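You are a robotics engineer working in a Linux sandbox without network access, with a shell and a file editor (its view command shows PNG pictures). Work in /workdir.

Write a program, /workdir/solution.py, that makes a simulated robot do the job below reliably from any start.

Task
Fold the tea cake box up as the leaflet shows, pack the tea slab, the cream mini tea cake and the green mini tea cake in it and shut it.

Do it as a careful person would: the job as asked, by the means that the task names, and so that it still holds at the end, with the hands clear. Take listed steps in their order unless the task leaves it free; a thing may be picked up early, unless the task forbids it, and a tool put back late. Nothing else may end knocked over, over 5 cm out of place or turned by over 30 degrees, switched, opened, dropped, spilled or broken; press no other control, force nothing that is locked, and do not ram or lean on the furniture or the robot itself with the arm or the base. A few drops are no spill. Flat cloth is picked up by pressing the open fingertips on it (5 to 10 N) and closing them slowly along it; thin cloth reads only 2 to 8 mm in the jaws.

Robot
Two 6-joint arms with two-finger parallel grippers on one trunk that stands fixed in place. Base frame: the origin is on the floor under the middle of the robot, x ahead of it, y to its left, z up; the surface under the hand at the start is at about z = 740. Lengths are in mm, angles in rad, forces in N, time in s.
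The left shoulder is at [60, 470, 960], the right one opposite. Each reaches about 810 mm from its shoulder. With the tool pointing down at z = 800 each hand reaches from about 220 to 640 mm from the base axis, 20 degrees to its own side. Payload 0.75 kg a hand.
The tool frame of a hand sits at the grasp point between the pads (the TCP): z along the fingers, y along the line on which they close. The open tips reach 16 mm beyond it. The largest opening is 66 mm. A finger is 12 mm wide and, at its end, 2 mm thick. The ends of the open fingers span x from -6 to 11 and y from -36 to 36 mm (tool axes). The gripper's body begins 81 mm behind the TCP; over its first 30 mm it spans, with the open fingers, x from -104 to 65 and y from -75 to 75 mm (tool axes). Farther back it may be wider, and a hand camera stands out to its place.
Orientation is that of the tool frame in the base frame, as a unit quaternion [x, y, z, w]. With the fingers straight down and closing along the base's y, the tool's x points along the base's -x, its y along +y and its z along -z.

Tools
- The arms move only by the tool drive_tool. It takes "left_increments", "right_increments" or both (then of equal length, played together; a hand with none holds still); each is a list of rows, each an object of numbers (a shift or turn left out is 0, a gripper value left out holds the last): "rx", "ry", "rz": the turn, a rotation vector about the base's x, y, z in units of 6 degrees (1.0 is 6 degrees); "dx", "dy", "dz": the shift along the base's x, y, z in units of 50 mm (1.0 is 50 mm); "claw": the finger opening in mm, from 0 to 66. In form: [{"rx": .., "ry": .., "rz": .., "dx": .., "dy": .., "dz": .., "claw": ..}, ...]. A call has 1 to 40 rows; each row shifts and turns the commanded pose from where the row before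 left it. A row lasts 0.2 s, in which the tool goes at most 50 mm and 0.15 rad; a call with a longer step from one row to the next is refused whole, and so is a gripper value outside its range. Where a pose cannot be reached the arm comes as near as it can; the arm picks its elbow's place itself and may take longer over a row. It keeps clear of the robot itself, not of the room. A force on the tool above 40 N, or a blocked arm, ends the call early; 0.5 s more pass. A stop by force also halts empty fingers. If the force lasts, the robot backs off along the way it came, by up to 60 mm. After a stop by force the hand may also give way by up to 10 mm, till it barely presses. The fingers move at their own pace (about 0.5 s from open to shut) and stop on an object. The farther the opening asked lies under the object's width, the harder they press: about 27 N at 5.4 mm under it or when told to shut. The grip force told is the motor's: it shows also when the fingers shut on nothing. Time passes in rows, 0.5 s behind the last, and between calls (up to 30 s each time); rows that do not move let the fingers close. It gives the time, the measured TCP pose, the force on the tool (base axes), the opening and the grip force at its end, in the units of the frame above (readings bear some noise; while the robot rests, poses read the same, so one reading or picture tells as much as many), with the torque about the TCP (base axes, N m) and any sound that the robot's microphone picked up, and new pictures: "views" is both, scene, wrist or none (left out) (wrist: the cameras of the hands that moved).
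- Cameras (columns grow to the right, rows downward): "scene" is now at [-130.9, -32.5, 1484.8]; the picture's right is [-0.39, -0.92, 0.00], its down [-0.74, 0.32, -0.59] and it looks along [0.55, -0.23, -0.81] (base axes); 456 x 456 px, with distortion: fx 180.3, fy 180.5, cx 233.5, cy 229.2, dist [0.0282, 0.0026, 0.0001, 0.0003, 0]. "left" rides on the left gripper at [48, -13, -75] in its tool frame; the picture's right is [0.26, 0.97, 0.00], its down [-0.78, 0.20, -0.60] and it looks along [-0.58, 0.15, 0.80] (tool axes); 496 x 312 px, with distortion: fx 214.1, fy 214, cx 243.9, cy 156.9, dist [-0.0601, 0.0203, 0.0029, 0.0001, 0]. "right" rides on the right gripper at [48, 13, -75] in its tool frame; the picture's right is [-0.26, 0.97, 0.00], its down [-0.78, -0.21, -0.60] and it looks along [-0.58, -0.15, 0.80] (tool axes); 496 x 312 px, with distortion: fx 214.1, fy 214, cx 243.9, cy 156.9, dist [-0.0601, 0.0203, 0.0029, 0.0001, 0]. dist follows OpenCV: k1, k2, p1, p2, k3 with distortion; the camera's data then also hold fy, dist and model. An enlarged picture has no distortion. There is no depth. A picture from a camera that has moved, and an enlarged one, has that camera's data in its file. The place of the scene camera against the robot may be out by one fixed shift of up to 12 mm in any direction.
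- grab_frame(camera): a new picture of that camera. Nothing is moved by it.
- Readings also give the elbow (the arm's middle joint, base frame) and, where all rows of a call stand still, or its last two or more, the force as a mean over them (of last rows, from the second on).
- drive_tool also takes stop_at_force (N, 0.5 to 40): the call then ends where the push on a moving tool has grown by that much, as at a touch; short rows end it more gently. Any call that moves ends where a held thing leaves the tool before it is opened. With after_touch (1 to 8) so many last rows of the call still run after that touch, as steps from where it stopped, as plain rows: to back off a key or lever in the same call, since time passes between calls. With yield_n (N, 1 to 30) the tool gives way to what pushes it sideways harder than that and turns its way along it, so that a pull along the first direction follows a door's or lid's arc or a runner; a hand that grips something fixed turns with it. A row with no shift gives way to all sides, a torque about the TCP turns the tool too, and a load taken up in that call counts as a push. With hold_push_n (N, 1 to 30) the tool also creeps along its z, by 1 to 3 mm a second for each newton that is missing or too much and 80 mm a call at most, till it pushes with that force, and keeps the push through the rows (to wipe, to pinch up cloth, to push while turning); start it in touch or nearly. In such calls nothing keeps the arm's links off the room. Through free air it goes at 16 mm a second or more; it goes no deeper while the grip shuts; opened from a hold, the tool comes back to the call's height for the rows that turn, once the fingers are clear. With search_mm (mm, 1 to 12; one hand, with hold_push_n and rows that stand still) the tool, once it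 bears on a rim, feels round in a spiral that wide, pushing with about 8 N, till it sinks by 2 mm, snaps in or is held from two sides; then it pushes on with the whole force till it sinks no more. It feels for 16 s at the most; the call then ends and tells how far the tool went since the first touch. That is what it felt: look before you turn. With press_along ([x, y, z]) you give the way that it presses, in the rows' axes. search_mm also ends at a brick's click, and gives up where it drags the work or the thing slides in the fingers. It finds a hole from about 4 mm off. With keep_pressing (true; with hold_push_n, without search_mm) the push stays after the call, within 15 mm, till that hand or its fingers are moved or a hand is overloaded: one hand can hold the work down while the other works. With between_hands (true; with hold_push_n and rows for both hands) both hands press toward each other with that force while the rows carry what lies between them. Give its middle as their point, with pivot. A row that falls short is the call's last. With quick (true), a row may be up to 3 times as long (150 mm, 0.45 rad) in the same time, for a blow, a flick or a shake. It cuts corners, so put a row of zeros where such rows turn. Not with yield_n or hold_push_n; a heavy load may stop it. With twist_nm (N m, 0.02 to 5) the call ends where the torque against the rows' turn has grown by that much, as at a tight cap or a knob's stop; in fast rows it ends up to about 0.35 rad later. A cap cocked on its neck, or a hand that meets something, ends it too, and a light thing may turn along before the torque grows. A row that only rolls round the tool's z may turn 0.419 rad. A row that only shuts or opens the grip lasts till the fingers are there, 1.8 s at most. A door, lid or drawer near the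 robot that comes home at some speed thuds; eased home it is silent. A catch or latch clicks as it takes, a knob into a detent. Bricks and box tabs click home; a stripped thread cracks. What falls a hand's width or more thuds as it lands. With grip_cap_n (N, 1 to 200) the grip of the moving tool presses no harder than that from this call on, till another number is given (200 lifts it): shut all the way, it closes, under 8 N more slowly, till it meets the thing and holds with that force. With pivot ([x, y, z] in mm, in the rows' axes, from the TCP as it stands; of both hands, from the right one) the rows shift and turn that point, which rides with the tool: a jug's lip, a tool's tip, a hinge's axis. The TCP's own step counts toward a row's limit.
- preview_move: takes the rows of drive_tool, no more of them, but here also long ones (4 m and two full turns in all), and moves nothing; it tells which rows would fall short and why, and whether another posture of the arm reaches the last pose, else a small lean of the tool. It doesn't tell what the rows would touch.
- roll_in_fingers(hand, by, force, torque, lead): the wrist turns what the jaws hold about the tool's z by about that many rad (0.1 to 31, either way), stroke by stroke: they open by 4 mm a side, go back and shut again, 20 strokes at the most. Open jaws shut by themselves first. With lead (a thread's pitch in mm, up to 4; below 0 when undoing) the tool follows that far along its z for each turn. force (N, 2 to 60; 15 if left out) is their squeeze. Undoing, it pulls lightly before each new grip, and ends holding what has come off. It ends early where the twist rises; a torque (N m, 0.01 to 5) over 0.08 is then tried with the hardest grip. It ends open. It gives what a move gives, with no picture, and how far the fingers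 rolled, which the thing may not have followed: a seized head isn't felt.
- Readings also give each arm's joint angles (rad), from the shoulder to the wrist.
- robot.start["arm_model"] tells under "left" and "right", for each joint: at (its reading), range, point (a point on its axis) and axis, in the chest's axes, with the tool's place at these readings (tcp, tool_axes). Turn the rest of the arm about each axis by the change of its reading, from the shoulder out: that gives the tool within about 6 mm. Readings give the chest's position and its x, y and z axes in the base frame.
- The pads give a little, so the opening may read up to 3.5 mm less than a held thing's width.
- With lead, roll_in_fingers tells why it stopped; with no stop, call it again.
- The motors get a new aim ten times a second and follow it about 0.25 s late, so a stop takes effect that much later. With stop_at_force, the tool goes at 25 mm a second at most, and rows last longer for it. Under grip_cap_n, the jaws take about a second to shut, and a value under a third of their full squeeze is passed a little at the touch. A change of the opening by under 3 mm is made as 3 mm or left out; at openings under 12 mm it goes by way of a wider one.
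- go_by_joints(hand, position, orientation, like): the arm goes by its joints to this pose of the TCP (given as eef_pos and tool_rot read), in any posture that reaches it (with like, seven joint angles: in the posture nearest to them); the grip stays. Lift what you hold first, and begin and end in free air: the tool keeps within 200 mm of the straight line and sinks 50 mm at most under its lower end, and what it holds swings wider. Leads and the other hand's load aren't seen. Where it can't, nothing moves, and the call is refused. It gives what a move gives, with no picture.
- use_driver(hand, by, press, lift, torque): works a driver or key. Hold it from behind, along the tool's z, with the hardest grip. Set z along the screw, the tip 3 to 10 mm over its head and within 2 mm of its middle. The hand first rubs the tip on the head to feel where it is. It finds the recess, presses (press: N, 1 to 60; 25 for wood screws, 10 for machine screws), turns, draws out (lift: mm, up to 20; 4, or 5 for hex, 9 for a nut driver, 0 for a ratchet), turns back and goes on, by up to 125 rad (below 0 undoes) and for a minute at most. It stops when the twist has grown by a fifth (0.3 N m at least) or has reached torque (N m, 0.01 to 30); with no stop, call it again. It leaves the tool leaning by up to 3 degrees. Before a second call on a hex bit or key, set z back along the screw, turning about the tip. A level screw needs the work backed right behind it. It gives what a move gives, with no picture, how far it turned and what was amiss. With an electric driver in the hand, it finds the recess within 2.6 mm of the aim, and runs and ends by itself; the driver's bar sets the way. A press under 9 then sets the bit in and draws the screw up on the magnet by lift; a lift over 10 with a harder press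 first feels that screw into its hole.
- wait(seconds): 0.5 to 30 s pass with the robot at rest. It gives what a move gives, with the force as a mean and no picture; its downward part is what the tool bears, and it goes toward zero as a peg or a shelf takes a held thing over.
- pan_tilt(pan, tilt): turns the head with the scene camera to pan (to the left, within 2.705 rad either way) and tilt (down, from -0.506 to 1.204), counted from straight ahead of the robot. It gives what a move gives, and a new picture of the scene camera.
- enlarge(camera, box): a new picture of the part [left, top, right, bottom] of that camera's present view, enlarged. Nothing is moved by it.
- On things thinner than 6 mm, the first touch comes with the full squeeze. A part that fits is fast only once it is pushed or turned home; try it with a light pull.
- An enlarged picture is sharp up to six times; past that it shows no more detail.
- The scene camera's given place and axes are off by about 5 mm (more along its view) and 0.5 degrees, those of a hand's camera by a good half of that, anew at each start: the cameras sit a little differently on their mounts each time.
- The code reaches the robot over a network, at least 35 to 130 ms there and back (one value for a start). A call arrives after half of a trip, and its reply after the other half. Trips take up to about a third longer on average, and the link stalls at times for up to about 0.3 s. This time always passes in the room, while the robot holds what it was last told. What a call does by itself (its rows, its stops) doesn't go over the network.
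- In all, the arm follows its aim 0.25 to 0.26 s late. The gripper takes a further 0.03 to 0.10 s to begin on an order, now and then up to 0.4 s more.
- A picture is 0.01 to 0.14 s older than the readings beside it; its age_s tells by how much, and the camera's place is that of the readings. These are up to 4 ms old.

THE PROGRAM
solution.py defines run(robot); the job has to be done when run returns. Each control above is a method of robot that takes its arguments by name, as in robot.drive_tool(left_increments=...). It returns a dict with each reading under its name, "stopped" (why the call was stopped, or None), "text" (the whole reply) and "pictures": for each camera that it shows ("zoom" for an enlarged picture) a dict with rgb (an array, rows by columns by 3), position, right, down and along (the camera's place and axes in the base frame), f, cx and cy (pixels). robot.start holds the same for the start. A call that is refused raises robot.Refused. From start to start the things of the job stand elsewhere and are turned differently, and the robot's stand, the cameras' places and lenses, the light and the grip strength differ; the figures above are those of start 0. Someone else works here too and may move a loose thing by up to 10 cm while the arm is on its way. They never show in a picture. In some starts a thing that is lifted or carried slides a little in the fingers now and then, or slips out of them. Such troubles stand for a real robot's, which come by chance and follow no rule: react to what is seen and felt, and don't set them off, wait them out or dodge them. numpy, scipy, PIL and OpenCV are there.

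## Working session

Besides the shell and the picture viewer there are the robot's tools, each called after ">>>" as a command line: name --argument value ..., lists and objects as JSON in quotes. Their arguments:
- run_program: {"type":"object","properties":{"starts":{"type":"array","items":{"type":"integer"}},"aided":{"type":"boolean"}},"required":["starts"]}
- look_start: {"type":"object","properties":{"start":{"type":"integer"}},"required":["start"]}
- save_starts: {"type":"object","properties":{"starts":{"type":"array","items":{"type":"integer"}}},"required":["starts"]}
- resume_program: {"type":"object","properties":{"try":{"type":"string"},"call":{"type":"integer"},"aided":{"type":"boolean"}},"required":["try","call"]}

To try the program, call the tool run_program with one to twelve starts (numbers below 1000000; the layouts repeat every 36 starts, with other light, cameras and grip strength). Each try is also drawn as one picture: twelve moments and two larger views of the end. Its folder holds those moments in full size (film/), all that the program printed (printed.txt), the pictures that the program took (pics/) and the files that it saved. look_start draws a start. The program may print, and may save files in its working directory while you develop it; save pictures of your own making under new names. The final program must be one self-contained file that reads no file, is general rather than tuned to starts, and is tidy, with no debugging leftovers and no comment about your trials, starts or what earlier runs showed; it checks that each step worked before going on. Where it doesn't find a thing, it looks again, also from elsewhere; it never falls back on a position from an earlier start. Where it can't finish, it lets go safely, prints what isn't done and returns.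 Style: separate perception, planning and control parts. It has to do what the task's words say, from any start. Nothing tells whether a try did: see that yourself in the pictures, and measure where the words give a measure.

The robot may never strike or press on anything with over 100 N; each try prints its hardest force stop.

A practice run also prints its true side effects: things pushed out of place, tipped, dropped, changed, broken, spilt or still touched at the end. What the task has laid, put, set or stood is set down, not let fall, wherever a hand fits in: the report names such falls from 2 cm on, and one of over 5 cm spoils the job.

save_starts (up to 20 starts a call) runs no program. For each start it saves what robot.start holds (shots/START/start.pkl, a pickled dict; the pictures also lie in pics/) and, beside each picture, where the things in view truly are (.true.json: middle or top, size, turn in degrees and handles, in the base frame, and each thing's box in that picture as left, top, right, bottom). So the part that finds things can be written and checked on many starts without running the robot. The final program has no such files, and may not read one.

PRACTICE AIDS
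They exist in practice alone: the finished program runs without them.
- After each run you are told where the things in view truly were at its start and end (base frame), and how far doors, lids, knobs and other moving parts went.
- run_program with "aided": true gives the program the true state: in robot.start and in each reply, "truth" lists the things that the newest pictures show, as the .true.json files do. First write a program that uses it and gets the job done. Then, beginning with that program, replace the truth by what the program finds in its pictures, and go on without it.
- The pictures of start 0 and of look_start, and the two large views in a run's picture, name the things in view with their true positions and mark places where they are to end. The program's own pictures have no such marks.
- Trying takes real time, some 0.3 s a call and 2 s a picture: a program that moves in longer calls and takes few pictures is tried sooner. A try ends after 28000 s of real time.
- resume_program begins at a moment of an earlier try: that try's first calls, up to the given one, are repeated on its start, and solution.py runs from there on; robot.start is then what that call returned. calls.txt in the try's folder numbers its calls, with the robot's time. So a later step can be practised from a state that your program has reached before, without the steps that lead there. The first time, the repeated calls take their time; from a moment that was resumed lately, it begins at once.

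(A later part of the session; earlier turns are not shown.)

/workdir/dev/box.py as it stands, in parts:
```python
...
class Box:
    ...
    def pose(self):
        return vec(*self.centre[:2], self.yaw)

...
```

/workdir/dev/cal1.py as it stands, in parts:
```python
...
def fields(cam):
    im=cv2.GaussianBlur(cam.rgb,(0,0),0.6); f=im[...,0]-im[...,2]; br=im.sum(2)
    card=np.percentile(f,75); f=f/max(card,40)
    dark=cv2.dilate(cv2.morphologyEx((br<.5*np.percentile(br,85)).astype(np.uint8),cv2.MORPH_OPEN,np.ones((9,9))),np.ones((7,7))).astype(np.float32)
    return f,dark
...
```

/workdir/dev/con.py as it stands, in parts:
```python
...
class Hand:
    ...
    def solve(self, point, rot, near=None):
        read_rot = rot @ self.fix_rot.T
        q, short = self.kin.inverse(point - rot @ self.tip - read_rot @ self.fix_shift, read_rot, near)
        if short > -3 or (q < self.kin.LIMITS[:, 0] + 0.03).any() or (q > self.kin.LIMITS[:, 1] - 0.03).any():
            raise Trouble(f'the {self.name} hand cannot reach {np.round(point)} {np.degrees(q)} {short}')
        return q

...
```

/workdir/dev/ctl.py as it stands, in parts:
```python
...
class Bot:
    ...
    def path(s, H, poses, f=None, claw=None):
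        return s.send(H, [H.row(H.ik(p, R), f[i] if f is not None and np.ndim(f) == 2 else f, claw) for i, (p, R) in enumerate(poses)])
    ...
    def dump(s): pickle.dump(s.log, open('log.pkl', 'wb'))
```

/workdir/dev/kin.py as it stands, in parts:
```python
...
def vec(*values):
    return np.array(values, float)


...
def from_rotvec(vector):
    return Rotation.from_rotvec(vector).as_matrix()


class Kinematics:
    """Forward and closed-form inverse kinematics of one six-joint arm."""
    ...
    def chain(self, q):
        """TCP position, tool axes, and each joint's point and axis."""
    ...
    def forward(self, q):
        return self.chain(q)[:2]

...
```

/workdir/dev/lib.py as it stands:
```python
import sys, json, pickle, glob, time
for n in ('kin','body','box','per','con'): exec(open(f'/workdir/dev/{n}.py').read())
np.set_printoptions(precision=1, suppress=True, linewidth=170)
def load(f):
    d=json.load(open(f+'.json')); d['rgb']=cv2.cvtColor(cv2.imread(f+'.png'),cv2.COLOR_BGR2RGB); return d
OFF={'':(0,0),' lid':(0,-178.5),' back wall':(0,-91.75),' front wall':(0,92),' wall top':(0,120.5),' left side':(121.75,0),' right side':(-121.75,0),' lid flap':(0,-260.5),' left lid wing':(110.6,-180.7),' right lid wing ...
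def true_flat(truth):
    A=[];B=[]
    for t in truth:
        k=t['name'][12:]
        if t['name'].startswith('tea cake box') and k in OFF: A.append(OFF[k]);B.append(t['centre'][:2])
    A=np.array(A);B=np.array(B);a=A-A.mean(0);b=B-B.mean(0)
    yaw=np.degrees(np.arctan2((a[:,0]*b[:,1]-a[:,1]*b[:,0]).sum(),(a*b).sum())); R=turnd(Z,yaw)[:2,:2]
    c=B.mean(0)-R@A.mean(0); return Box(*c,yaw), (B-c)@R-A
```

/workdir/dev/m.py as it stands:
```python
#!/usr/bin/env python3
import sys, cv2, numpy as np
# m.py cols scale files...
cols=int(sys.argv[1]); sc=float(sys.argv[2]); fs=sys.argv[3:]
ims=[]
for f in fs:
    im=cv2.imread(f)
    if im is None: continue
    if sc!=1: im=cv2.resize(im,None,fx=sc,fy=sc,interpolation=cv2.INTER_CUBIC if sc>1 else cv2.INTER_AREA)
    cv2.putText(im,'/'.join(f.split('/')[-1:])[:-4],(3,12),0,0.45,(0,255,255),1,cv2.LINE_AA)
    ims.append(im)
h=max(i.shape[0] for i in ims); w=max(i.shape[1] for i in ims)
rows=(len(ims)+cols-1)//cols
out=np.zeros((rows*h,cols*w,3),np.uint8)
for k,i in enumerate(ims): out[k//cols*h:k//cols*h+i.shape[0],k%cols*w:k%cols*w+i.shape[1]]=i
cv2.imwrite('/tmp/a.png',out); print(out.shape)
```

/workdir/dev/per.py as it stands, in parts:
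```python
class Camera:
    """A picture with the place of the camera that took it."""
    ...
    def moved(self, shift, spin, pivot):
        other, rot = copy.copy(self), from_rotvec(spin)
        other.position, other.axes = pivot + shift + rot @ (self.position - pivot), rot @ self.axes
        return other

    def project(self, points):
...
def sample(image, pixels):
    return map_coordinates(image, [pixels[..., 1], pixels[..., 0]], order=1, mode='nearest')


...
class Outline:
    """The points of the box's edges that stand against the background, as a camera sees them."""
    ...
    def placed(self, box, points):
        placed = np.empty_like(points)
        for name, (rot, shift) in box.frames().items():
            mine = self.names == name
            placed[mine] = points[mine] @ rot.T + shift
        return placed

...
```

```bash
cd /workdir && time python3 dev/cal1.py 2 3 4 6
```

```text
2 [490.9 215.7 -14.6] 0.8218170536386111
l a 239 0.88 dp [4.6 3.1 3.8] dr [-2.1  0.9  3.1] | tool dp [-0.9 -4.6 -4.8] dr [ 0.6  2.1 -3.1] q [ 33.  23.  98.  32.  48. 103.]
l b 132 0.86 dp [2.3 3.2 3. ] dr [-2.5  0.9  2.8] | tool dp [-2.6 -2.3 -3.5] dr [-0.3  2.5 -2.9] q [ 42.  33.  82.   9.  58. 128.]
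l c 120 0.96 dp [6.5 3.4 3.3] dr [-1.9  1.2  2.8] | tool dp [-1.2 -6.6 -4.5] dr [ 0.4  1.8 -3. ] q [30. 41. 79. 35. 49. 99.]
l d 113 0.93 dp [2.9 2.6 2.4] dr [-1.5 -0.4  3.3] | tool dp [-1.4 -2.9 -3.3] dr [ 1.6  1.5 -2.8] q [ 43.  24. 108.  31.  34. 109.]
l e 251 0.94 dp [ 3.6 -3.6  3.5] dr [-2.1  1.   3.1] | tool dp [-3.6 -4.2 -2.8] dr [ 2.1  0.4 -3.2] q [ 35.  15. 110.  10.  50.  28.]
l f 134 0.97 dp [ 8.7 -0.6  5.8] dr [-1.5  0.9  3.4] | tool dp [-8.7 -4.6 -3.7] dr [ 1.5 -1.7 -3.1] q [ 29.  19. 118.  70.  41. -26.]
l g 106 0.86 dp [-2.4  5.1  0. ] dr [-2.1  1.   2.9] | tool dp [-5.  -2.4 -0.9] dr [-1.4 -0.1 -3.5] q [  42.   18.  107.  -20.   41. -164.]
l h 254 0.97 dp [-2.3 -4.9  4.2] dr [-1.8  0.8  3.1] | tool dp [-5.6 -2.3 -3.3] dr [ 0.2 -1.8 -3.2] q [ 27.  13. 110.  11.  52. -70.]
l a 240 0.91 dp [4.6 3.3 3.8] dr [-2.1  0.9  3.1] | tool dp [-1.1 -4.6 -4.9] dr [ 0.7  2.1 -3.1] q [ 32.  23.  99.  32.  47. 103.]
r a 184 0.99 dp [-0.9 -8.4  3.2] dr [-0.4 -0.2  2.3] | tool dp [-5.8 -1.  -6.8] dr [ 1.  -0.4 -2.1] q [ 57.  55.  39.  17.  63. 142.]
r b 80 1.0 dp [-0.1 -7.2  4.3] dr [-0.9  0.6  2.3] | tool dp [-6.3 -0.1 -5.6] dr [ 1.  -0.9 -2.1] q [ 61.  60.  31.   5.  80. 150.]
r c 128 0.96 dp [-1.4 -6.6  3.7] dr [-0.5 -0.4  2.6] | tool dp [-3.9 -1.4 -6.5] dr [ 0.9 -0.5 -2.5] q [ 51.  65.  32.  21.  61. 135.]
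r d 112 0.96 dp [ 0.3 -7.6  3.1] dr [-0.9  0.1  2.4] | tool dp [-5.7  0.2 -5.9] dr [ 1.1 -0.9 -2.1] q [ 65.  60.  42.  12.  58. 150.]
r e 313 0.99 dp [ 2.  -7.9  3.9] dr [-1.   0.7  2.2] | tool dp [-2.  -7.1 -5.3] dr [ 1.   1.1 -2.1] q [60. 59. 31.  5. 81. 59.]
r f 166 0.93 dp [ 1.6 -7.7  1.8] dr [-0.8 -0.4  2.1] | tool dp [-1.5 -4.2 -6.7] dr [ 0.8  1.2 -1.8] q [58. 63. 34. 31. 47. 44.]
r g 101 1.0 dp [ 0.2 -5.1  2.3] dr [-1.5  0.9  1.4] | tool dp [ 1.   5.1 -2. ] dr [-1.  -0.9 -1.9] q [  64.   54.   44.  -19.   74. -112.]
r h 292 0.98 dp [ 3.4 -5.9  5.1] dr [-1.   1.   2.3] | tool dp [ 4.9 -3.5 -6. ] dr [-1.4  1.  -2.1] q [ 55.  56.  34.   5.  81. -35.]
r a 186 0.99 dp [-0.9 -8.2  3.1] dr [-0.4 -0.1  2.3] | tool dp [-5.8 -1.  -6.5] dr [ 1.  -0.4 -2.1] q [ 56.  55.  40.  17.  63. 141.]
3 [415.3 173.7 -22.3] 0.6865108388311114
l a 164 0.83 dp [-2.   0.1 -6. ] dr [ 1.7 -2.9 -3. ] | tool dp [-2.9  2.   5.2] dr [ 1.1 -1.7  4. ] q [ 38.  26.  92.  30.  48. 110.]
l b 132 0.86 dp [ 0.2 -0.1 -3.9] dr [ 1.3 -2.6 -3.2] | tool dp [-0.6 -0.2  3.8] dr [ 2.  -1.3  3.6] q [ 46.  38.  73.   8.  62. 133.]
l c 90 0.92 dp [-3.  -0.5 -6.5] dr [ 1.8 -3.3 -3.1] | tool dp [-2.8  3.1  5.9] dr [ 1.3 -1.8  4.3] q [ 35.  44.  73.  32.  50. 106.]
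l d 107 0.85 dp [-3.   0.5 -4.6] dr [ 0.9 -3.  -3.6] | tool dp [-2.3  3.   4. ] dr [ 1.2 -0.9  4.5] q [ 48.  28. 102.  29.  35. 116.]
l e 211 0.97 dp [ 3.7 -2.5 -3.1] dr [ 1.2 -2.6 -3.6] | tool dp [-3.7 -1.9  3.5] dr [-1.2 -2.   4. ] q [ 40.  18. 105.  10.  51.  35.]
l f 52 0.95 dp [-1.4 -2.9 -3.8] dr [ 2.8 -2.6 -2.8] | tool dp [1.4 0.6 4.7] dr [-2.8  0.1  3.8] q [ 35.  21. 115.  70.  38. -21.]
l g 167 0.9 dp [-1.9 -4.7 -0.9] dr [ 1.7 -1.8 -3.9] | tool dp [1.4 5.  0.2] dr [1.3 1.2 4.3] q [  46.   22.  101.  -20.   45. -161.]
l h 214 0.91 dp [ 0.4 -4.9 -2.3] dr [ 1.2 -2.3 -3.6] | tool dp [-4.4  0.4  3.1] dr [-1.7  1.3  4. ] q [ 32.  16. 106.  11.  53. -64.]
l a 162 0.84 dp [-2.1  0.2 -5.8] dr [ 1.7 -2.9 -3. ] | tool dp [-2.9  2.1  5. ] dr [ 1.2 -1.7  4. ] q [ 37.  26.  93.  30.  48. 109.]
r a 210 0.95 dp [-2.4 -3.  -3.7] dr [-0.2 -1.9  3.4] | tool dp [-4.4 -2.4  1.9] dr [-0.1 -0.2 -3.9] q [ 55.  57.  35.  17.  65. 141.]
r b 116 0.92 dp [-2.2 -4.3 -2. ] dr [ 0.  -0.4  3.8] | tool dp [-4.5 -2.2  1.2] dr [ 0.3  0.  -3.8] q [ 59.  53.  44.   5.  74. 148.]
r c 130 0.88 dp [-4.  -2.3 -3. ] dr [-0.2 -2.3  3.5] | tool dp [-3.5 -4.   1.4] dr [-0.3 -0.2 -4.2] q [ 50.  58.  46.  23.  55. 130.]
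r d 74 0.81 dp [-2.3 -1.  -3.9] dr [-1.6 -1.4  3.7] | tool dp [-2.5 -2.3  3.2] dr [ 0.3 -1.6 -4. ] q [ 63.  60.  39.  13.  59. 148.]
r e 181 0.95 dp [ 1.8 -4.8 -3.7] dr [-0.3 -0.8  3.9] | tool dp [-1.8 -5.4  2.8] dr [ 0.3 -0.1 -4. ] q [59. 62. 25.  5. 85. 59.]
r f 97 0.87 dp [ 0.8 -2.9 -4.7] dr [-0.4 -2.7  2.6] | tool dp [-0.8 -5.4  1.3] dr [ 0.4 -0.1 -3.7] q [56. 51. 58. 39. 38. 32.]
r g 187 0.82 dp [-0.   0.9 -3.3] dr [-2.1  0.   3.6] | tool dp [-1.1 -0.9  3.1] dr [-0.7 -0.1 -4.1] q [  62.   55.   41.  -18.   75. -115.]
r h 201 0.9 dp [ 4.  -1.  -1.8] dr [-0.5 -0.1  4. ] | tool dp [ 1.3 -4.   1.6] dr [-0.6  0.5 -4. ] q [ 54.  50.  47.   6.  76. -37.]
r a 212 0.94 dp [-2.6 -3.  -3.7] dr [-0.2 -1.9  3.4] | tool dp [-4.4 -2.6  1.8] dr [-0.1 -0.2 -3.9] q [ 55.  58.  34.  17.  66. 141.]
4 [359.   79.1  30.3] 0.6804172621849034
l a 186 0.92 dp [-3.4  0.7 -1.8] dr [ 1.5 -1.  -1.8] | tool dp [-1.5  3.4  1.3] dr [ 0.  -1.5  2. ] q [ 51.  30.  85.  25.  45. 126.]
l b 159 0.99 dp [-1.3  1.1  0.1] dr [ 1.5 -1.4 -1.4] | tool dp [-1.1  1.3 -0.3] dr [ 1.2 -1.5  1.6] q [ 57.  46.  58.   6.  68. 145.]
l c 103 0.95 dp [-5.   0.4 -2.4] dr [ 1.6 -1.2 -1.5] | tool dp [-1.5  5.   1.9] dr [ 0.3 -1.6  1.9] q [ 46.  48.  66.  28.  47. 120.]
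l d 149 0.78 dp [-3.8  0.7 -1.3] dr [ 1.2 -1.2 -2. ] | tool dp [-1.2  3.8  0.9] dr [ 0.3 -1.2  2.4] q [ 61.  35.  89.  20.  36. 138.]
l e 237 0.98 dp [ 0.6  3.2 -0.7] dr [ 1.3 -1.1 -1.8] | tool dp [-0.6  3.3  0.1] dr [-1.3 -0.8  2. ] q [55. 23. 97.  7. 52. 50.]
l f 154 1.0 dp [-5.3 -0.8 -2.4] dr [ 1.1 -0.7 -2.4] | tool dp [5.3 1.1 2.3] dr [-1.1  1.2  2.2] q [ 51.  25. 109.  72.  28. -10.]
l g 189 0.8 dp [-0.1 -1.7  2. ] dr [ 1.4 -1.4 -1.5] | tool dp [ 1.5  1.  -1.9] dr [1.5 0.5 1.9] q [  60.   29.   89.  -21.   53. -149.]
l h 224 0.9 dp [2.7 1.7 0.1] dr [ 1.5 -0.6 -1.8] | tool dp [ 1.6  2.7 -0.4] dr [-0.2  1.5  1.9] q [ 48.  19. 101.   8.  52. -47.]
l a 185 0.89 dp [-3.4  0.7 -1.8] dr [ 1.5 -1.  -1.8] | tool dp [-1.5  3.4  1.3] dr [ 0.1 -1.5  2. ] q [ 51.  31.  85.  25.  45. 126.]
r a 231 0.85 dp [  6.8 -11.    5.2] dr [-0.6  2.3  2. ] | tool dp [-7.3  6.8 -9.7] dr [ 3.  -0.6 -0.7] q [ 55.  39.  70.  20.  50. 135.]
r b 163 0.81 dp [  7.9 -12.4   7.7] dr [-1.1  3.   1.8] | tool dp [-10.9   8.   -9.7] dr [ 3.2 -1.1 -1.3] q [ 60.  54.  42.   5.  76. 149.]
r c 103 0.76 dp [ 6.3 -9.8  5.4] dr [-0.8  2.3  2.4] | tool dp [-5.8  6.4 -9.5] dr [ 3.2 -0.8 -0.9] q [ 50.  59.  44.  22.  56. 131.]
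r d 143 0.8 dp [  6.7 -11.8   6. ] dr [-1.1  1.3  1.6] | tool dp [ -8.4   6.8 -10.2] dr [ 1.9 -1.1 -0.9] q [ 64.  44.  71.  14.  44. 146.]
r e 221 0.98 dp [ 4.8 -4.8  7.9] dr [-0.6  3.   1.4] | tool dp [-4.8 -3.4 -8.6] dr [ 0.5  3.2 -0.8] q [59. 31. 82.  6. 58. 56.]
r f 92 0.97 dp [3.3 1.  7.1] dr [3.1 1.3 1.8] | tool dp [-3.4  5.7 -4.2] dr [-3.1  2.2 -0.3] q [56. 31. 96. 63. 27.  3.]
r g 194 0.77 dp [  0.1 -16.    4. ] dr [-2.5  3.  -0.3] | tool dp [ 1.5 16.  -3.7] dr [-2.4 -3.  -0.6] q [  63.   38.   72.  -20.   62. -108.]
r h 219 0.97 dp [-3.9 -5.6  6.9] dr [-0.3  3.5  1.4] | tool dp [ 4.3  3.9 -7.8] dr [-3.7  0.3 -0.8] q [ 53.  26.  89.   7.  57. -41.]
r a 231 0.83 dp [  6.8 -11.1   5.1] dr [-0.5  2.3  2. ] | tool dp [-7.5  6.9 -9.7] dr [ 3.  -0.5 -0.7] q [ 55.  39.  69.  20.  50. 135.]
6 [416.9 108.4 -26. ] 0.6352575574665767
l a 166 0.84 dp [ 0.2 -1.7  0.8] dr [-1.6  0.2 -0.5] | tool dp [ 1.9 -0.2  0.1] dr [-0.4  1.6  0.4] q [ 44.  33.  79.  26.  50. 120.]
l b 149 0.83 dp [-2.8 -0.9 -0.8] dr [-1.7  1.3 -1.3] | tool dp [0.7 2.8 0.9] dr [-1.5  1.7  1.1] q [ 50.  49.  52.   7.  71. 139.]
l c 101 0.93 dp [ 0.6 -1.6  1.7] dr [-1.7 -0.2 -0.7] | tool dp [ 2.2 -0.6 -0.7] dr [-0.2  1.7  0.7] q [ 40.  53.  57.  28.  54. 117.]
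l d 107 0.78 dp [-0.3 -0.4  1.2] dr [-1.7  0.5 -0.3] | tool dp [ 0.8  0.3 -1. ] dr [-0.6  1.7  0.1] q [ 53.  36.  87.  22.  40. 128.]
l e 226 1.0 dp [-0.7  2.1 -2.1] dr [-1.9  1.  -0.6] | tool dp [0.7 2.4 1.7] dr [1.9 1.1 0.5] q [46. 26. 93.  8. 55. 42.]
l f 46 1.0 dp [ 5.1 -0.5  1.2] dr [-0.8 -1.   1. ] | tool dp [-5.1 -1.2 -0.4] dr [ 0.8 -1.4  0. ] q [ 42.  27. 104.  67.  35. -11.]
l g 148 0.92 dp [-1.7  0.7 -4.8] dr [-0.7  1.7 -0.8] | tool dp [-3.   1.5  3.9] dr [-1.8 -0.7  0.5] q [  52.   30.   86.  -19.   52. -158.]
l h 224 0.93 dp [ 1.4 -0.3 -1.7] dr [-1.9  0.9 -0.7] | tool dp [0.  1.4 1.8] dr [ 1.  -1.9  0.6] q [ 39.  23.  95.   9.  56. -56.]
l a 163 0.84 dp [ 0.3 -1.4  1. ] dr [-1.6  0.1 -0.5] | tool dp [ 1.7 -0.3 -0.2] dr [-0.4  1.6  0.4] q [ 43.  33.  80.  27.  50. 119.]
r a 239 0.97 dp [ 5.8 -8.1 -4.7] dr [-2.5  0.5  0.8] | tool dp [-9.4  5.8  0.3] dr [ 0.8 -2.5 -0.5] q [ 52.  54.  41.  19.  64. 136.]
r b 121 0.96 dp [ 6.6 -8.9 -1.2] dr [-3.  -0.   0.6] | tool dp [-9.   6.6 -0.4] dr [ 0.1 -3.  -0.6] q [ 56.  58.  34.   6.  79. 146.]
r c 186 0.98 dp [ 4.9 -7.4 -4.6] dr [-2.7  0.8  0.8] | tool dp [-8.7  4.9  0.4] dr [ 1.1 -2.7 -0.3] q [ 47.  66.  30.  22.  63. 131.]
r d 88 0.87 dp [ 5.4 -8.4 -4.1] dr [-3.3 -0.2  0.9] | tool dp [-9.3  5.3  0.3] dr [ 0.1 -3.3 -0.9] q [ 60.  57.  47.  14.  57. 144.]
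r e 161 0.99 dp [ 4.1 -5.8 -1.7] dr [-2.5  0.8  0.5] | tool dp [-4.1 -6.   0.6] dr [ 2.5  0.8 -0.3] q [55. 43. 62.  6. 68. 53.]
r f 123 0.99 dp [-2.8 -0.9 -0.9] dr [-1.4  1.5  2.3] | tool dp [ 2.8 -1.3  0. ] dr [ 1.4  2.7 -0.6] q [52. 41. 79. 51. 34. 15.]
r g 255 0.9 dp [  6.1 -12.8   0.1] dr [-3.   0.3 -0.6] | tool dp [ 5.8 12.8  1.8] dr [-3.1 -0.3 -0.4] q [  59.   51.   48.  -18.   71. -116.]
r h 205 0.93 dp [-0.1 -9.4 -1.2] dr [-2.8  1.5  0.7] | tool dp [ 9.5  0.  -0.5] dr [-1.5  2.8 -0.4] q [ 50.  38.  70.   7.  65. -43.]
r a 239 0.98 dp [ 5.7 -7.9 -4.7] dr [-2.5  0.4  0.8] | tool dp [-9.3  5.6  0.4] dr [ 0.8 -2.5 -0.5] q [ 52.  54.  40.  19.  64. 137.]
real	0m32.568s
user	0m32.370s
sys	0m0.345s
```

View /workdir/start0/pics/000_scene.png

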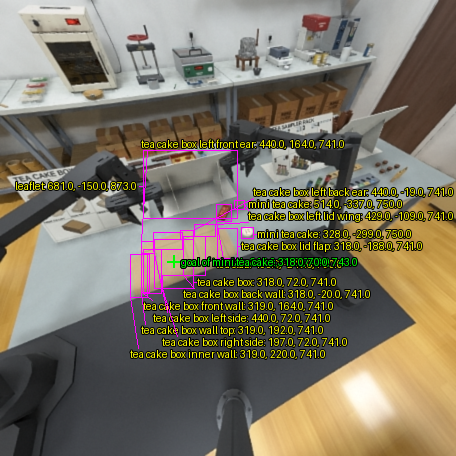

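```bash
cd /workdir && cat > dev/cal2.py <<'EOF'
__name__='x'
exec(open('/workdir/dev/cal1.py').read())
from scipy.optimize import least_squares
import os
data=pickle.load(open('/tmp/cal1.pkl','rb'))
if not os.path.exists('/tmp/cal2.pkl'):
  for e in data:
    cam=Camera(load(f"/workdir/runs/046_start{e['st']}/z{e['n']:02d}")); kin=Kinematics(1 if e['h']=='left' else -1); p,R=kin.forward(e['q']); tip=p+R@vec(2.5,0,16)
    m=cam.moved(e['v'][:3],e['v'][3:],tip); box=Box(*e['box']); o=Outline(m,box); P=o.placed(box,o.points); px=m.project(P); f,dark=fields(cam)
    st=np.arange(-3,3.1,.5); pr=px[:,None]+st[:,None]*o.normals[:,None]; lv=sample(f,pr); dr=(lv[:,:-4]-lv[:,4:])*(sample(dark,pr[:,2:-2])<.5)
    w=np.maximum(dr,1e-6)**4; off=(st[2:-2]*w).sum(1)/w.sum(1); ok=(dr.max(1)>.2)&(abs(off)<1.3)
    e.update(P=P[ok],N=o.normals[ok],U=(px+off[:,None]*o.normals)[ok],mp=R.T@(cam.position-p),mr=R.T@cam.axes,cam=cam); cam.rgb=None
  pickle.dump([{k:(v.__dict__ if k=='cam' else v) for k,v in e.items()} for e in data],open('/tmp/cal2.pkl','wb'))
data=pickle.load(open('/tmp/cal2.pkl','rb'))
for e in data: c=Camera.__new__(Camera); c.__dict__=e['cam']; e['cam']=c
def grav(kin,q):
    _,R,pts,ax=kin.chain(q); el=pts[2]; wr=pts[3]
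    ms=[(.8,(pts[1]+el)/2),(.75,(el+wr)/2),(1.0,wr+R[:,2]*80)]
    t=np.zeros(6)
    for j in range(6):
        for k,(m,c) in enumerate(ms):
            if j<=1 or (j==2 and k>=1) or k==2: t[j]+=np.cross(ax[j],c-pts[j])@vec(0,0,-9.81*m)/1000
    return t
NAMES=dict(dq=(6,.03),mp=(3,2.5),mr=(3,.006),flex=(6,vec(0,.01,.01,.03,.03,.03)+1e-9),back=(6,.005),base=(3,3),baser=(3,.01),gain=(6,.02),toolr=(3,.03),toolp=(3,3),harm=(12,.015),foc=(1,.01))
def unpack(x,use):
    o={k:np.zeros(n) for k,(n,_) in NAMES.items()}; i=0
    for k in use: n,s=NAMES[k]; o[k]=x[i:i+n]*s; i+=n
    return o
def toolpose(e,o):
    kin=Kinematics(1 if e['h']=='left' else -1); q=e['q']
    if 'g' not in e: e['g']=grav(kin,q)
    p,R=kin.forward(q+o['dq']+o['flex']*e['g']+o['back']*e['drag']+o['gain']*(q-vec(.8,.6,1.3,.3,.9,1))+o['harm'][:6]*np.sin(q)+o['harm'][6:]*np.cos(q))
    B=from_rotvec(o['baser']); p=kin.shoulder+B@(p-kin.shoulder)+o['base']; R=B@R
    return p+R@o['toolp'],R@from_rotvec(o['toolr'])
def camof(e,o):
    p,R=toolpose(e,o); c=copy.copy(e['cam']); c.position=p+R@(e['mp']+o['mp']); c.axes=R@from_rotvec(o['mr'])@e['mr']; c.focal=c.focal*(1+o['foc']); return c
def res(es,o): return np.concatenate([((camof(e,o).project(e['P'])-e['U'])*e['N']).sum(1) for e in es])
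def fit(es,use,sig=1.5):
    n=sum(NAMES[k][0] for k in use)
    r=least_squares(lambda x:np.r_[res(es,unpack(x,use))/sig,x],np.zeros(n),method='lm'); return unpack(r.x,use)
if len(sys.argv)>1 and sys.argv[1]=='go':
  for use in (['dq','mp','mr'],['dq','mp','mr','flex'],['dq','mp','mr','back'],['dq','mp','mr','gain'],['dq','mp','mr','base','baser'],['dq','mp','mr','harm'],['dq','mp','mr','flex','back'],['dq','mp','mr','foc']):
    print(use,[round(float(np.std(res(es,fit(es,use)))),2) for st in '2346' for h in ('left','right') for es in [[e for e in data if e['st']==st and e['h']==h]]])
  print('floor',[round(float(np.std(np.concatenate([res([e],fit([e],['dq','mp','mr'],.1)) for e in data if e['st']==st and e['h']==h]))),2) for st in '2346' for h in ('left','right')])
EOF
time python3 dev/cal2.py go
```

```text
['dq', 'mp', 'mr'] [0.52, 0.5, 0.48, 0.46, 0.46, 0.94, 0.43, 0.77]
['dq', 'mp', 'mr', 'flex'] [0.45, 0.46, 0.44, 0.45, 0.41, 0.71, 0.42, 0.63]
['dq', 'mp', 'mr', 'back'] [0.49, 0.44, 0.43, 0.45, 0.43, 0.64, 0.39, 0.67]
['dq', 'mp', 'mr', 'gain'] [0.44, 0.46, 0.46, 0.45, 0.4, 0.59, 0.4, 0.53]
['dq', 'mp', 'mr', 'base', 'baser'] [0.43, 0.42, 0.35, 0.44, 0.39, 0.42, 0.36, 0.47]
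['dq', 'mp', 'mr', 'harm'] [0.42, 0.43, 0.44, 0.44, 0.39, 0.5, 0.4, 0.53]
['dq', 'mp', 'mr', 'flex', 'back'] [0.41, 0.42, 0.38, 0.44, 0.4, 0.58, 0.39, 0.59]
['dq', 'mp', 'mr', 'foc'] [0.52, 0.48, 0.48, 0.46, 0.46, 0.88, 0.43, 0.77]
floor [0.36, 0.35, 0.31, 0.38, 0.35, 0.36, 0.32, 0.37]
real	0m53.337s
user	0m53.260s
sys	0m0.216s
```

```bash
cd /workdir && cat > dev/cal3.py <<'EOF'
import sys; sys.argv=sys.argv[:1]
exec(open('/workdir/dev/cal2.py').read())
G=[[e for e in data if e['st']==st and e['h']==h] for st in '2346' for h in ('left','right')]
for use in (['dq','mp','mr','base'],['dq','mp','mr','baser'],['dq','mp','mr','base','baser'],['dq','mp','mr','base','baser','back','flex']):
    print(use)
    for es in G:
        o=fit(es,use); print(' ',es[0]['st'],es[0]['h'][0],round(float(np.std(res(es,o))),2),*[f"{k}={o[k]*(1 if k in('mp','base','toolp') else 57.3)}" for k in use])
EOF
time python3 dev/cal3.py
```

```text
['dq', 'mp', 'mr', 'base']
  2 l 0.45 dq=[-0.6 -0.3 -0.1  2.2 -0.4  1.2] mp=[-3.8 -2.4 -0.8] mr=[0.1 0.2 0. ] base=[-2.3  1.4 -1.1]
  2 r 0.42 dq=[-0.1 -0.2  0.   0.4  1.5 -2.2] mp=[-0.7 -1.8 -3.9] mr=[-0.   0.1 -0.1] base=[ 4.7 -1.8 -0.9]
  3 l 0.38 dq=[ 0.6  0.   0.3 -2.5 -1.2 -1.8] mp=[-2.9  0.6  3.6] mr=[-0.  -0.2  0.1] base=[-3.  -2.6  2. ]
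  3 r 0.45 dq=[-0.2 -0.5  0.8 -0.   0.1 -4.1] mp=[-1.2 -4.4  1.7] mr=[-0.3  0.  -0.1] base=[ 0.8  0.9 -1.5]
  4 l 0.4 dq=[ 0.5  0.  -0.  -1.9  0.6 -0.3] mp=[ 0.   1.8 -1.1] mr=[ 0. -0. -0.] base=[ 0.5 -2.4 -0.2]
  4 r 0.51 dq=[-0.4 -0.3 -0.7  2.3  3.8 -2.1] mp=[-2.2  4.1 -7.4] mr=[-0.4 -0.1 -0.1] base=[ 9.9 -2.4 -5.8]
  6 l 0.41 dq=[-0.7 -0.2  0.3  2.5 -0.3 -2.7] mp=[0.9 2.8 3.6] mr=[ 0.2 -0.1  0.1] base=[0.3 1.6 0.4]
  6 r 0.48 dq=[ 0.2  0.3 -0.1 -1.2  2.4  0.3] mp=[ 0.3  3.1 -1.6] mr=[-0.3  0.1 -0.1] base=[ 7.7 -0.6  1.1]
['dq', 'mp', 'mr', 'baser']
  2 l 0.49 dq=[-0.6 -1.   0.4  2.2 -0.4  1.1] mp=[-3.6 -1.9 -0.1] mr=[ 0.2  0.1 -0. ] baser=[0.1 0.5 0.1]
  2 r 0.49 dq=[-0.4  0.6 -0.5  0.3  1.7 -2.4] mp=[-1.  -1.6 -4.1] mr=[ 0.   0.2 -0.1] baser=[ 0.4 -0.2 -0. ]
  3 l 0.41 dq=[ 1.  -0.3  0.2 -2.2 -1.1 -1.5] mp=[-2.8  0.2  2. ] mr=[ 0.  -0.2  0.1] baser=[ 0.4 -0.  -0.1]
  3 r 0.45 dq=[-0.1  0.3  0.4 -0.   0.1 -4.1] mp=[-1.2 -4.3  1.6] mr=[-0.3  0.  -0.1] baser=[ 0.4 -0.3 -0. ]
  4 l 0.46 dq=[ 0.5  0.3 -0.4 -1.9  0.6 -0.2] mp=[ 0.2  1.4 -0.9] mr=[-0.  -0.1 -0. ] baser=[ 0.  -0.1 -0.1]
  4 r 0.7 dq=[-1.3  1.6 -0.8  1.5  3.3 -2.9] mp=[-2.2  3.5 -3.5] mr=[-0.2 -0.1 -0.1] baser=[ 1.9 -0.1 -0.1]
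  6 l 0.39 dq=[-0.8 -1.1  0.6  2.4 -0.2 -2.8] mp=[0.5 3.2 4.1] mr=[ 0.2 -0.1  0.1] baser=[0.3 0.6 0.1]
  6 r 0.73 dq=[-0.2  1.5 -0.8 -1.2  2.5 -0. ] mp=[ 0.9  3.9 -1.5] mr=[-0.   0.1 -0.1] baser=[ 0.6 -0.7 -0. ]
['dq', 'mp', 'mr', 'base', 'baser']
  2 l 0.43 dq=[-0.7 -0.2  0.1  2.1 -0.5  1.1] mp=[-3.9 -2.2  0.7] mr=[0.1 0.2 0. ] base=[-2.8  0.8  0.8] baser=[-0.3  0.1  0.1]
  2 r 0.42 dq=[-0.1 -0.1 -0.   0.5  1.5 -2.2] mp=[-0.8 -1.8 -3.9] mr=[-0.   0.1 -0.1] base=[ 4.6 -1.8 -1. ] baser=[ 0.1 -0.1 -0. ]
  3 l 0.35 dq=[ 0.7 -0.2  0.2 -2.3 -1.1 -1.7] mp=[-2.9  0.5  2.7] mr=[ 0.  -0.2  0.1] base=[-2.3 -2.1  0.6] baser=[ 0.2 -0.1 -0.1]
  3 r 0.44 dq=[-0.2 -0.1  0.7  0.   0.1 -4.1] mp=[-1.2 -4.4  1.5] mr=[-0.3  0.  -0.1] base=[ 0.3  0.7 -1.3] baser=[ 0.3 -0.2 -0. ]
  4 l 0.39 dq=[ 0.5 -0.5  0.1 -1.9  0.6 -0.3] mp=[-0.1  1.7 -0.8] mr=[ 0. -0. -0.] base=[ 1.3 -2.2  0.1] baser=[ 0.3  0.3 -0.1]
  4 r 0.42 dq=[-0.7 -0.1 -0.4  1.8  3.5 -2.3] mp=[-2.3  3.8 -5.3] mr=[-0.3 -0.1 -0.2] base=[ 7.9 -0.6 -2.1] baser=[ 0.5  0.5 -0.1]
  6 l 0.36 dq=[-0.7 -0.9  0.5  2.3 -0.4 -2.7] mp=[0.6 2.7 5.1] mr=[ 0.1 -0.1  0.1] base=[-0.   1.3  2. ] baser=[0.3 0.6 0.1]
  6 r 0.47 dq=[ 0.2  0.1 -0.  -1.3  2.4  0.3] mp=[ 0.2  3.  -1.3] mr=[-0.3  0.1 -0.1] base=[ 8.  -0.5  1.5] baser=[-0.   0.2  0. ]
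['dq', 'mp', 'mr', 'base', 'baser', 'back', 'flex']
  2 l 0.39 dq=[-0.8 -0.9  0.7  2.2 -0.5  1. ] mp=[-3.7 -2.3  1.5] mr=[0.1 0.1 0. ] base=[-1.6  0.1  1.3] baser=[-0.2  0.1  0.1] back=[ 0. -0. -0. -0. -0.  0.] flex=[ 0.   0.1 -0.1  0.4  0.1  0. ]
  2 r 0.41 dq=[-0.2  0.5  0.   0.3  1.1 -2.3] mp=[-0.9 -1.8 -3.8] mr=[-0.   0.2 -0.1] base=[ 3.2 -1.2 -0.1] baser=[-0.   0.1 -0. ] back=[-0.  -0.  -0.   0.   0.1 -0. ] flex=[ 0.  -0.1  0.  -0.   1.   0. ]
  3 l 0.35 dq=[ 0.8 -0.2  0.3 -2.4 -1.1 -1.6] mp=[-2.8  0.3  1.8] mr=[-0.  -0.3  0.1] base=[-2.3 -1.8 -0.7] baser=[ 0.2 -0.  -0.1] back=[-0.  0. -0.  0.  0.  0.] flex=[ 0.  -0.  -0.  -0.2  0.4  0. ]
  3 r 0.43 dq=[-0.1 -0.5  1.1 -0.1  0.2 -4. ] mp=[-1.2 -4.2  0.4] mr=[-0.3  0.  -0.1] base=[ 1.3  1.1 -3.6] baser=[ 0.2 -0.1 -0. ] back=[ 0.  0. -0. -0. -0. -0.] flex=[ 0.   0.  -0.  -0.3 -0.6  0. ]
  4 l 0.38 dq=[ 0.5  0.3 -0.3 -1.9  0.5 -0.2] mp=[ 0.   1.6 -0.4] mr=[ 0.1 -0.1 -0. ] base=[ 1.  -1.2  1.4] baser=[ 0.   0.  -0.1] back=[ 0. -0.  0.  0. -0.  0.] flex=[ 0.  -0.   0.   0.1 -0.   0. ]
  4 r 0.41 dq=[-0.8 -0.6  0.7  1.8  3.5 -2.4] mp=[-2.4  3.8 -4.9] mr=[-0.3 -0.1 -0.2] base=[ 7.2 -0.3 -2.1] baser=[ 0.3  0.6 -0.1] back=[-0.  0.  0.  0. -0. -0.] flex=[ 0.   0.  -0.3  0.   0.5  0. ]
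  6 l 0.34 dq=[-0.6 -0.9  0.7  2.2 -0.3 -2.5] mp=[0.4 2.6 4.4] mr=[ 0.1 -0.1  0.1] base=[ 1.7  1.2 -1.3] baser=[-0.2  0.3  0.1] back=[ 0.   0.   0.  -0.1  0.1  0. ] flex=[ 0.   0.  -0.   0.   0.5  0. ]
  6 r 0.41 dq=[ 0.3  1.2 -1.4 -1.4  2.7  0.3] mp=[ 0.5  3.  -2. ] mr=[-0.3 -0.1 -0. ] base=[ 7.8 -1.7  2. ] baser=[0.1 0.3 0. ] back=[ 0.  -0.  -0.   0.  -0.  -0.1] flex=[ 0.  -0.1  0.2 -0.4 -1.2  0. ]
real	0m24.695s
user	0m24.740s
sys	0m0.116s
```

```bash
cd /workdir && cat > /tmp/t.py <<'EOF'
exec(open('/workdir/dev/lib.py').read())
for st in '2346':
    log=pickle.load(open(f'/workdir/runs/046_start{st}/cal.pkl','rb')); print(st,true_flat(log[0]['truth'])[0].pose())
    for e in log[1:]:
        n=sum(t['name'].startswith('tea cake box') for t in e['truth'] or [])
        c=[(t['centre'],t['yaw']) for t in e['truth'] if t['name']=='tea cake box']
        if e['tag'] in ('a','h','low','press'): print('  ',e['h'][0],e['tag'],n,true_flat(e['truth'])[0].pose() if n>3 else None,c)
EOF
python3 /tmp/t.py; ls runs/046_start4; python3 dev/m.py 2 1.5 runs/046_start4/z01.png runs/046_start4/z02.png runs/046_start4/z12.png runs/046_start4/z14.png
```

```text
2 [490.9 215.7 -14.6]
   l a 13 [491.  215.7 -14.6] [([491.0, 216.0, 741.0], 165.0)]
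   l h 13 [490.9 215.7 -14.5] [([491.0, 216.0, 741.0], 165.0)]
   l a 13 [491.  215.7 -14.6] [([491.0, 216.0, 741.0], 165.0)]
   l low 13 [491.  215.7 -14.6] [([491.0, 216.0, 741.0], 165.0)]
   l press 13 [491.4 215.4 -14.5] [([491.0, 215.0, 741.0], 165.0)]
   r a 13 [491.4 215.5 -14.6] [([491.0, 216.0, 742.0], 165.0)]
   r h 13 [491.4 215.5 -14.6] [([491.0, 216.0, 742.0], 165.0)]
   r a 13 [491.4 215.5 -14.6] [([491.0, 216.0, 742.0], 165.0)]
   r low 13 [491.3 215.5 -14.6] [([491.0, 216.0, 742.0], 165.0)]
   r press 13 [491.3 215.5 -14.6] [([491.0, 216.0, 741.0], 165.0)]
3 [415.3 173.7 -22.3]
   l a 13 [415.2 173.7 -22.3] [([415.0, 174.0, 741.0], 158.0)]
   l h 13 [415.3 173.7 -22.3] [([415.0, 174.0, 741.0], 158.0)]
   l a 13 [415.2 173.7 -22.3] [([415.0, 174.0, 741.0], 158.0)]
   l low 13 [415.2 173.7 -22.2] [([415.0, 174.0, 741.0], 158.0)]
   l press 13 [416.4 171.3 -22.1] [([416.0, 171.0, 741.0], 158.0)]
   r a 13 [416.4 171.6 -22.2] [([416.0, 172.0, 742.0], 158.0)]
   r h 13 [416.4 171.6 -22.2] [([416.0, 172.0, 742.0], 158.0)]
   r a 13 [416.4 171.6 -22.2] [([416.0, 172.0, 742.0], 158.0)]
   r low 13 [416.4 171.6 -22.2] [([416.0, 172.0, 742.0], 158.0)]
   r press 13 [416.4 171.7 -22.2] [([416.0, 172.0, 742.0], 158.0)]
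4 [359.   79.1  30.3]
   l a 13 [359.   79.1  30.3] [([359.0, 79.0, 741.0], -150.0)]
   l h 13 [359.   79.1  30.3] [([359.0, 79.0, 741.0], -150.0)]
   l a 13 [359.   79.1  30.3] [([359.0, 79.0, 741.0], -150.0)]
   l low 13 [359.   79.1  30.3] [([359.0, 79.0, 741.0], -150.0)]
   l press 13 [359.5  75.1  31.3] [([359.0, 75.0, 741.0], -149.0)]
   r a 13 [359.1  75.8  31.2] [([359.0, 76.0, 741.0], -149.0)]
   r h 13 [359.1  75.8  31.2] [([359.0, 76.0, 741.0], -149.0)]
   r a 13 [359.1  75.8  31.2] [([359.0, 76.0, 741.0], -149.0)]
   r low 13 [359.1  75.8  31.1] [([359.0, 76.0, 741.0], -149.0)]
   r press 13 [359.1  75.8  31.2] [([359.0, 76.0, 741.0], -149.0)]
6 [416.9 108.4 -26. ]
   l a 13 [416.7 108.5 -25.9] [([417.0, 109.0, 741.0], 154.0)]
   l h 13 [416.8 108.5 -25.9] [([417.0, 109.0, 741.0], 154.0)]
   l a 13 [416.7 108.5 -25.9] [([417.0, 109.0, 741.0], 154.0)]
   l low 13 [416.7 108.5 -25.9] [([417.0, 109.0, 741.0], 154.0)]
   l press 13 [416.7 108.5 -25.9] [([417.0, 109.0, 741.0], 154.0)]
   r a 13 [417.1 108.2 -25.9] [([417.0, 108.0, 741.0], 154.0)]
   r h 13 [417.1 108.1 -26. ] [([417.0, 108.0, 741.0], 154.0)]
   r a 13 [417.1 108.2 -25.9] [([417.0, 108.0, 741.0], 154.0)]
   r low 13 [417.  108.2 -25.9] [([417.0, 108.0, 741.0], 154.0)]
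   r press 13 [417.3 109.  -25.8] [([417.0, 109.0, 741.0], 154.0)]
cal.pkl
calls.txt
film
film.png
log.pkl
pics
printed.txt
solution.py
z00.json
z00.png
z01.json
z01.png
z02.json
z02.png
z03.json
z03.png
z04.json
z04.png
z05.json
z05.png
z06.json
z06.png
z07.json
z07.png
z08.json
z08.png
z09.json
z09.png
z10.json
z10.png
z11.json
z11.png
z12.json
z12.png
z13.json
z13.png
z14.json
z14.png
z15.json
z15.png
z16.json
z16.png
z17.json
z17.png
z18.json
z18.png
z19.json
z19.png
z20.json
z20.png
z21.json
z21.png
z22.json
z22.png
(936, 1488, 3)
```

View /tmp/a.png

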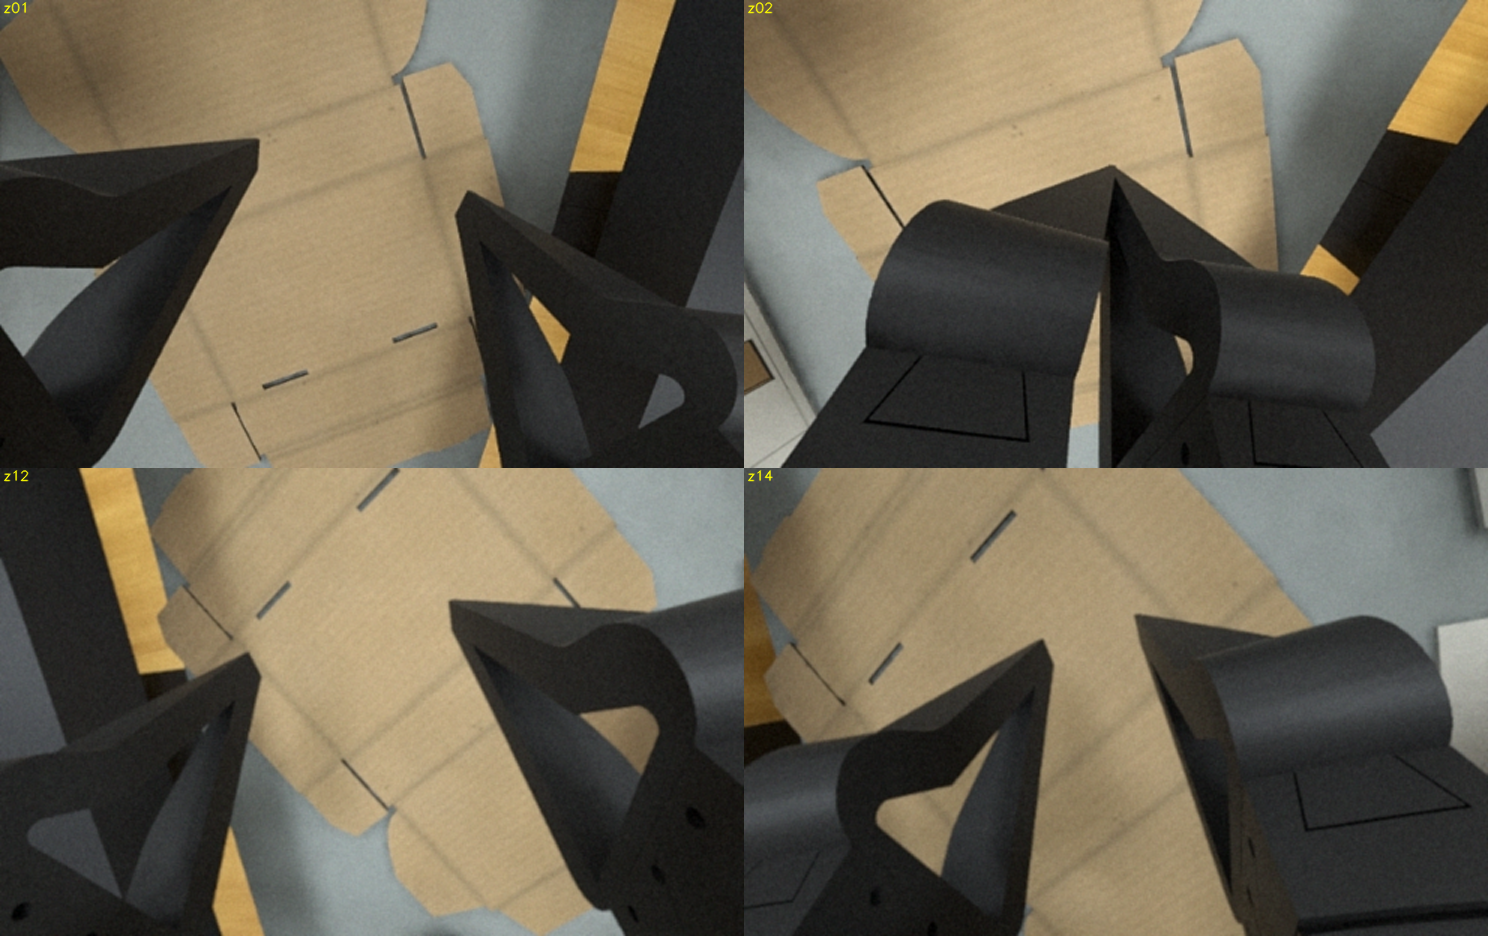

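```bash
cd /workdir && cat > dev/cal4.py <<'EOF'
import sys; sys.argv=sys.argv[:1]
exec(open('/workdir/dev/cal2.py').read())
G=[[e for e in data if e['st']==st and e['h']==h] for st in '2346' for h in ('left','right')]
NAMES.update(dq=(6,vec(.012,.012,.012,.04,.04,.04)),mp=(3,3.),base=(3,4.),upper=(3,2.5),fore=(3,2.5),lens=(2,4.),axr=(12,.006),flex=(6,vec(0,.005,.005,.02,.02,.02)+1e-9),back=(6,.002))
def toolpose(e,o):
    kin=Kinematics(1 if e['h']=='left' else -1); q=e['q']
    if 'g' not in e: e['g']=grav(kin,q)
    u=o['upper']+o['lens'][0]*Z; f=o['fore']+o['lens'][1]*Z
    kin.points=kin.points+np.array([0*u,0*u,u,u+f,u+f,u+f]); kin.tcp=kin.tcp+u+f
    if o['axr'].any(): kin.axes=kin.axes.copy(); kin.axes[1:5]=[from_rotvec(r)@a for r,a in zip(o['axr'].reshape(4,3),kin.axes[1:5])]
    p,R=kin.forward(q+o['dq']+o['flex']*e['g']+o['back']*e['drag']+o['gain']*(q-vec(.8,.6,1.3,.3,.9,1))+o['harm'][:6]*np.sin(q)+o['harm'][6:]*np.cos(q))
    B=from_rotvec(o['baser']); p=kin.shoulder+B@(p-kin.shoulder)+o['base']; R=B@R
    return p+R@o['toolp'],R@from_rotvec(o['toolr'])
def tipof(e,o):
    c=camof(e,o); return c.position+c.axes@e['mr'].T@(vec(2.5,0,16)-e['mp'])
def lin(es,use):
    o=fit(es,use); x=np.concatenate([o[k]/NAMES[k][1] for k in use]); n=len(x); out=[]
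    for e in es:
        r0=res([e],o); t0=tipof(e,o); J=np.array([(res([e],unpack(x+d,use))-r0)/.01 for d in np.eye(n)*.01]).T; T=np.array([(tipof(e,unpack(x+d,use))-t0)/.01 for d in np.eye(n)*.01]).T
        out.append((r0-J@x,J,T))
    return out,o
if True:
  B=['dq','mp','mr']
  for use in (B,B+['base'],B+['lens'],B+['upper','fore'],B+['base','lens'],B+['base','baser'],B+['base','baser','lens'],B+['base','back','flex'],B+['base','baser','upper','fore','back','flex'],B+['base','baser','upper','fore','back','flex','axr']):
    row=[];rs=[]
    for es in G:
        L,o=lin(es[:8],use); n=L[0][1].shape[1]; sol=lambda W:np.linalg.solve(np.eye(n)+sum(w*J.T@J for w,(r,J,T) in zip(W,L)),-sum(w*J.T@r for w,(r,J,T) in zip(W,L)))
        err=[]
        for i in range(8):
            W=np.ones(8)/2.25; W[i]=0; a=sol(W); W[i]=20; b=sol(W); err.append(np.linalg.norm(L[i][2]@(a-b)))
        row.append(np.sqrt(np.mean(np.square(err)))); rs.append(round(float(np.std(res(es,o))),2))
    print(use[3:],np.array(row),round(np.mean(row),2),rs)
EOF
time python3 dev/cal4.py
```

```text
[] [1.1 1.  1.1 0.7 0.7 2.2 0.7 2.1] 1.2 [0.53, 0.5, 0.48, 0.46, 0.46, 0.94, 0.43, 0.78]
['base'] [1.  0.7 0.7 0.7 0.8 1.2 0.8 0.8] 0.82 [0.46, 0.42, 0.38, 0.45, 0.4, 0.51, 0.41, 0.48]
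['lens'] [1.1 1.  1.2 0.7 0.6 2.2 0.8 1.3] 1.11 [0.49, 0.49, 0.47, 0.45, 0.39, 0.81, 0.42, 0.59]
['upper', 'fore'] [1.  0.8 0.7 0.6 0.7 1.3 0.9 1.1] 0.91 [0.45, 0.44, 0.38, 0.44, 0.38, 0.52, 0.41, 0.5]
['base', 'lens'] [1.  0.7 0.8 0.7 0.7 1.2 0.8 0.7] 0.82 [0.45, 0.42, 0.38, 0.44, 0.39, 0.5, 0.4, 0.44]
['base', 'baser'] [0.8 0.7 0.5 0.8 0.7 0.6 0.7 0.8] 0.71 [0.44, 0.42, 0.35, 0.44, 0.39, 0.43, 0.36, 0.47]
['base', 'baser', 'lens'] [0.8 0.8 0.6 0.7 0.8 0.7 0.7 0.7] 0.72 [0.42, 0.42, 0.36, 0.43, 0.39, 0.42, 0.36, 0.43]
['base', 'back', 'flex'] [1.  0.9 0.7 1.  0.9 1.8 0.9 1. ] 1.02 [0.4, 0.41, 0.36, 0.44, 0.39, 0.46, 0.37, 0.43]
['base', 'baser', 'upper', 'fore', 'back', 'flex'] [1.  1.  0.7 0.9 1.1 0.9 0.8 1. ] 0.92 [0.39, 0.41, 0.35, 0.42, 0.38, 0.4, 0.34, 0.4]
['base', 'baser', 'upper', 'fore', 'back', 'flex', 'axr'] [1.1 1.  0.8 0.9 1.2 1.1 0.9 1.1] 1.03 [0.38, 0.4, 0.35, 0.41, 0.37, 0.4, 0.34, 0.4]
real	1m19.439s
user	1m19.802s
sys	0m0.289s
```

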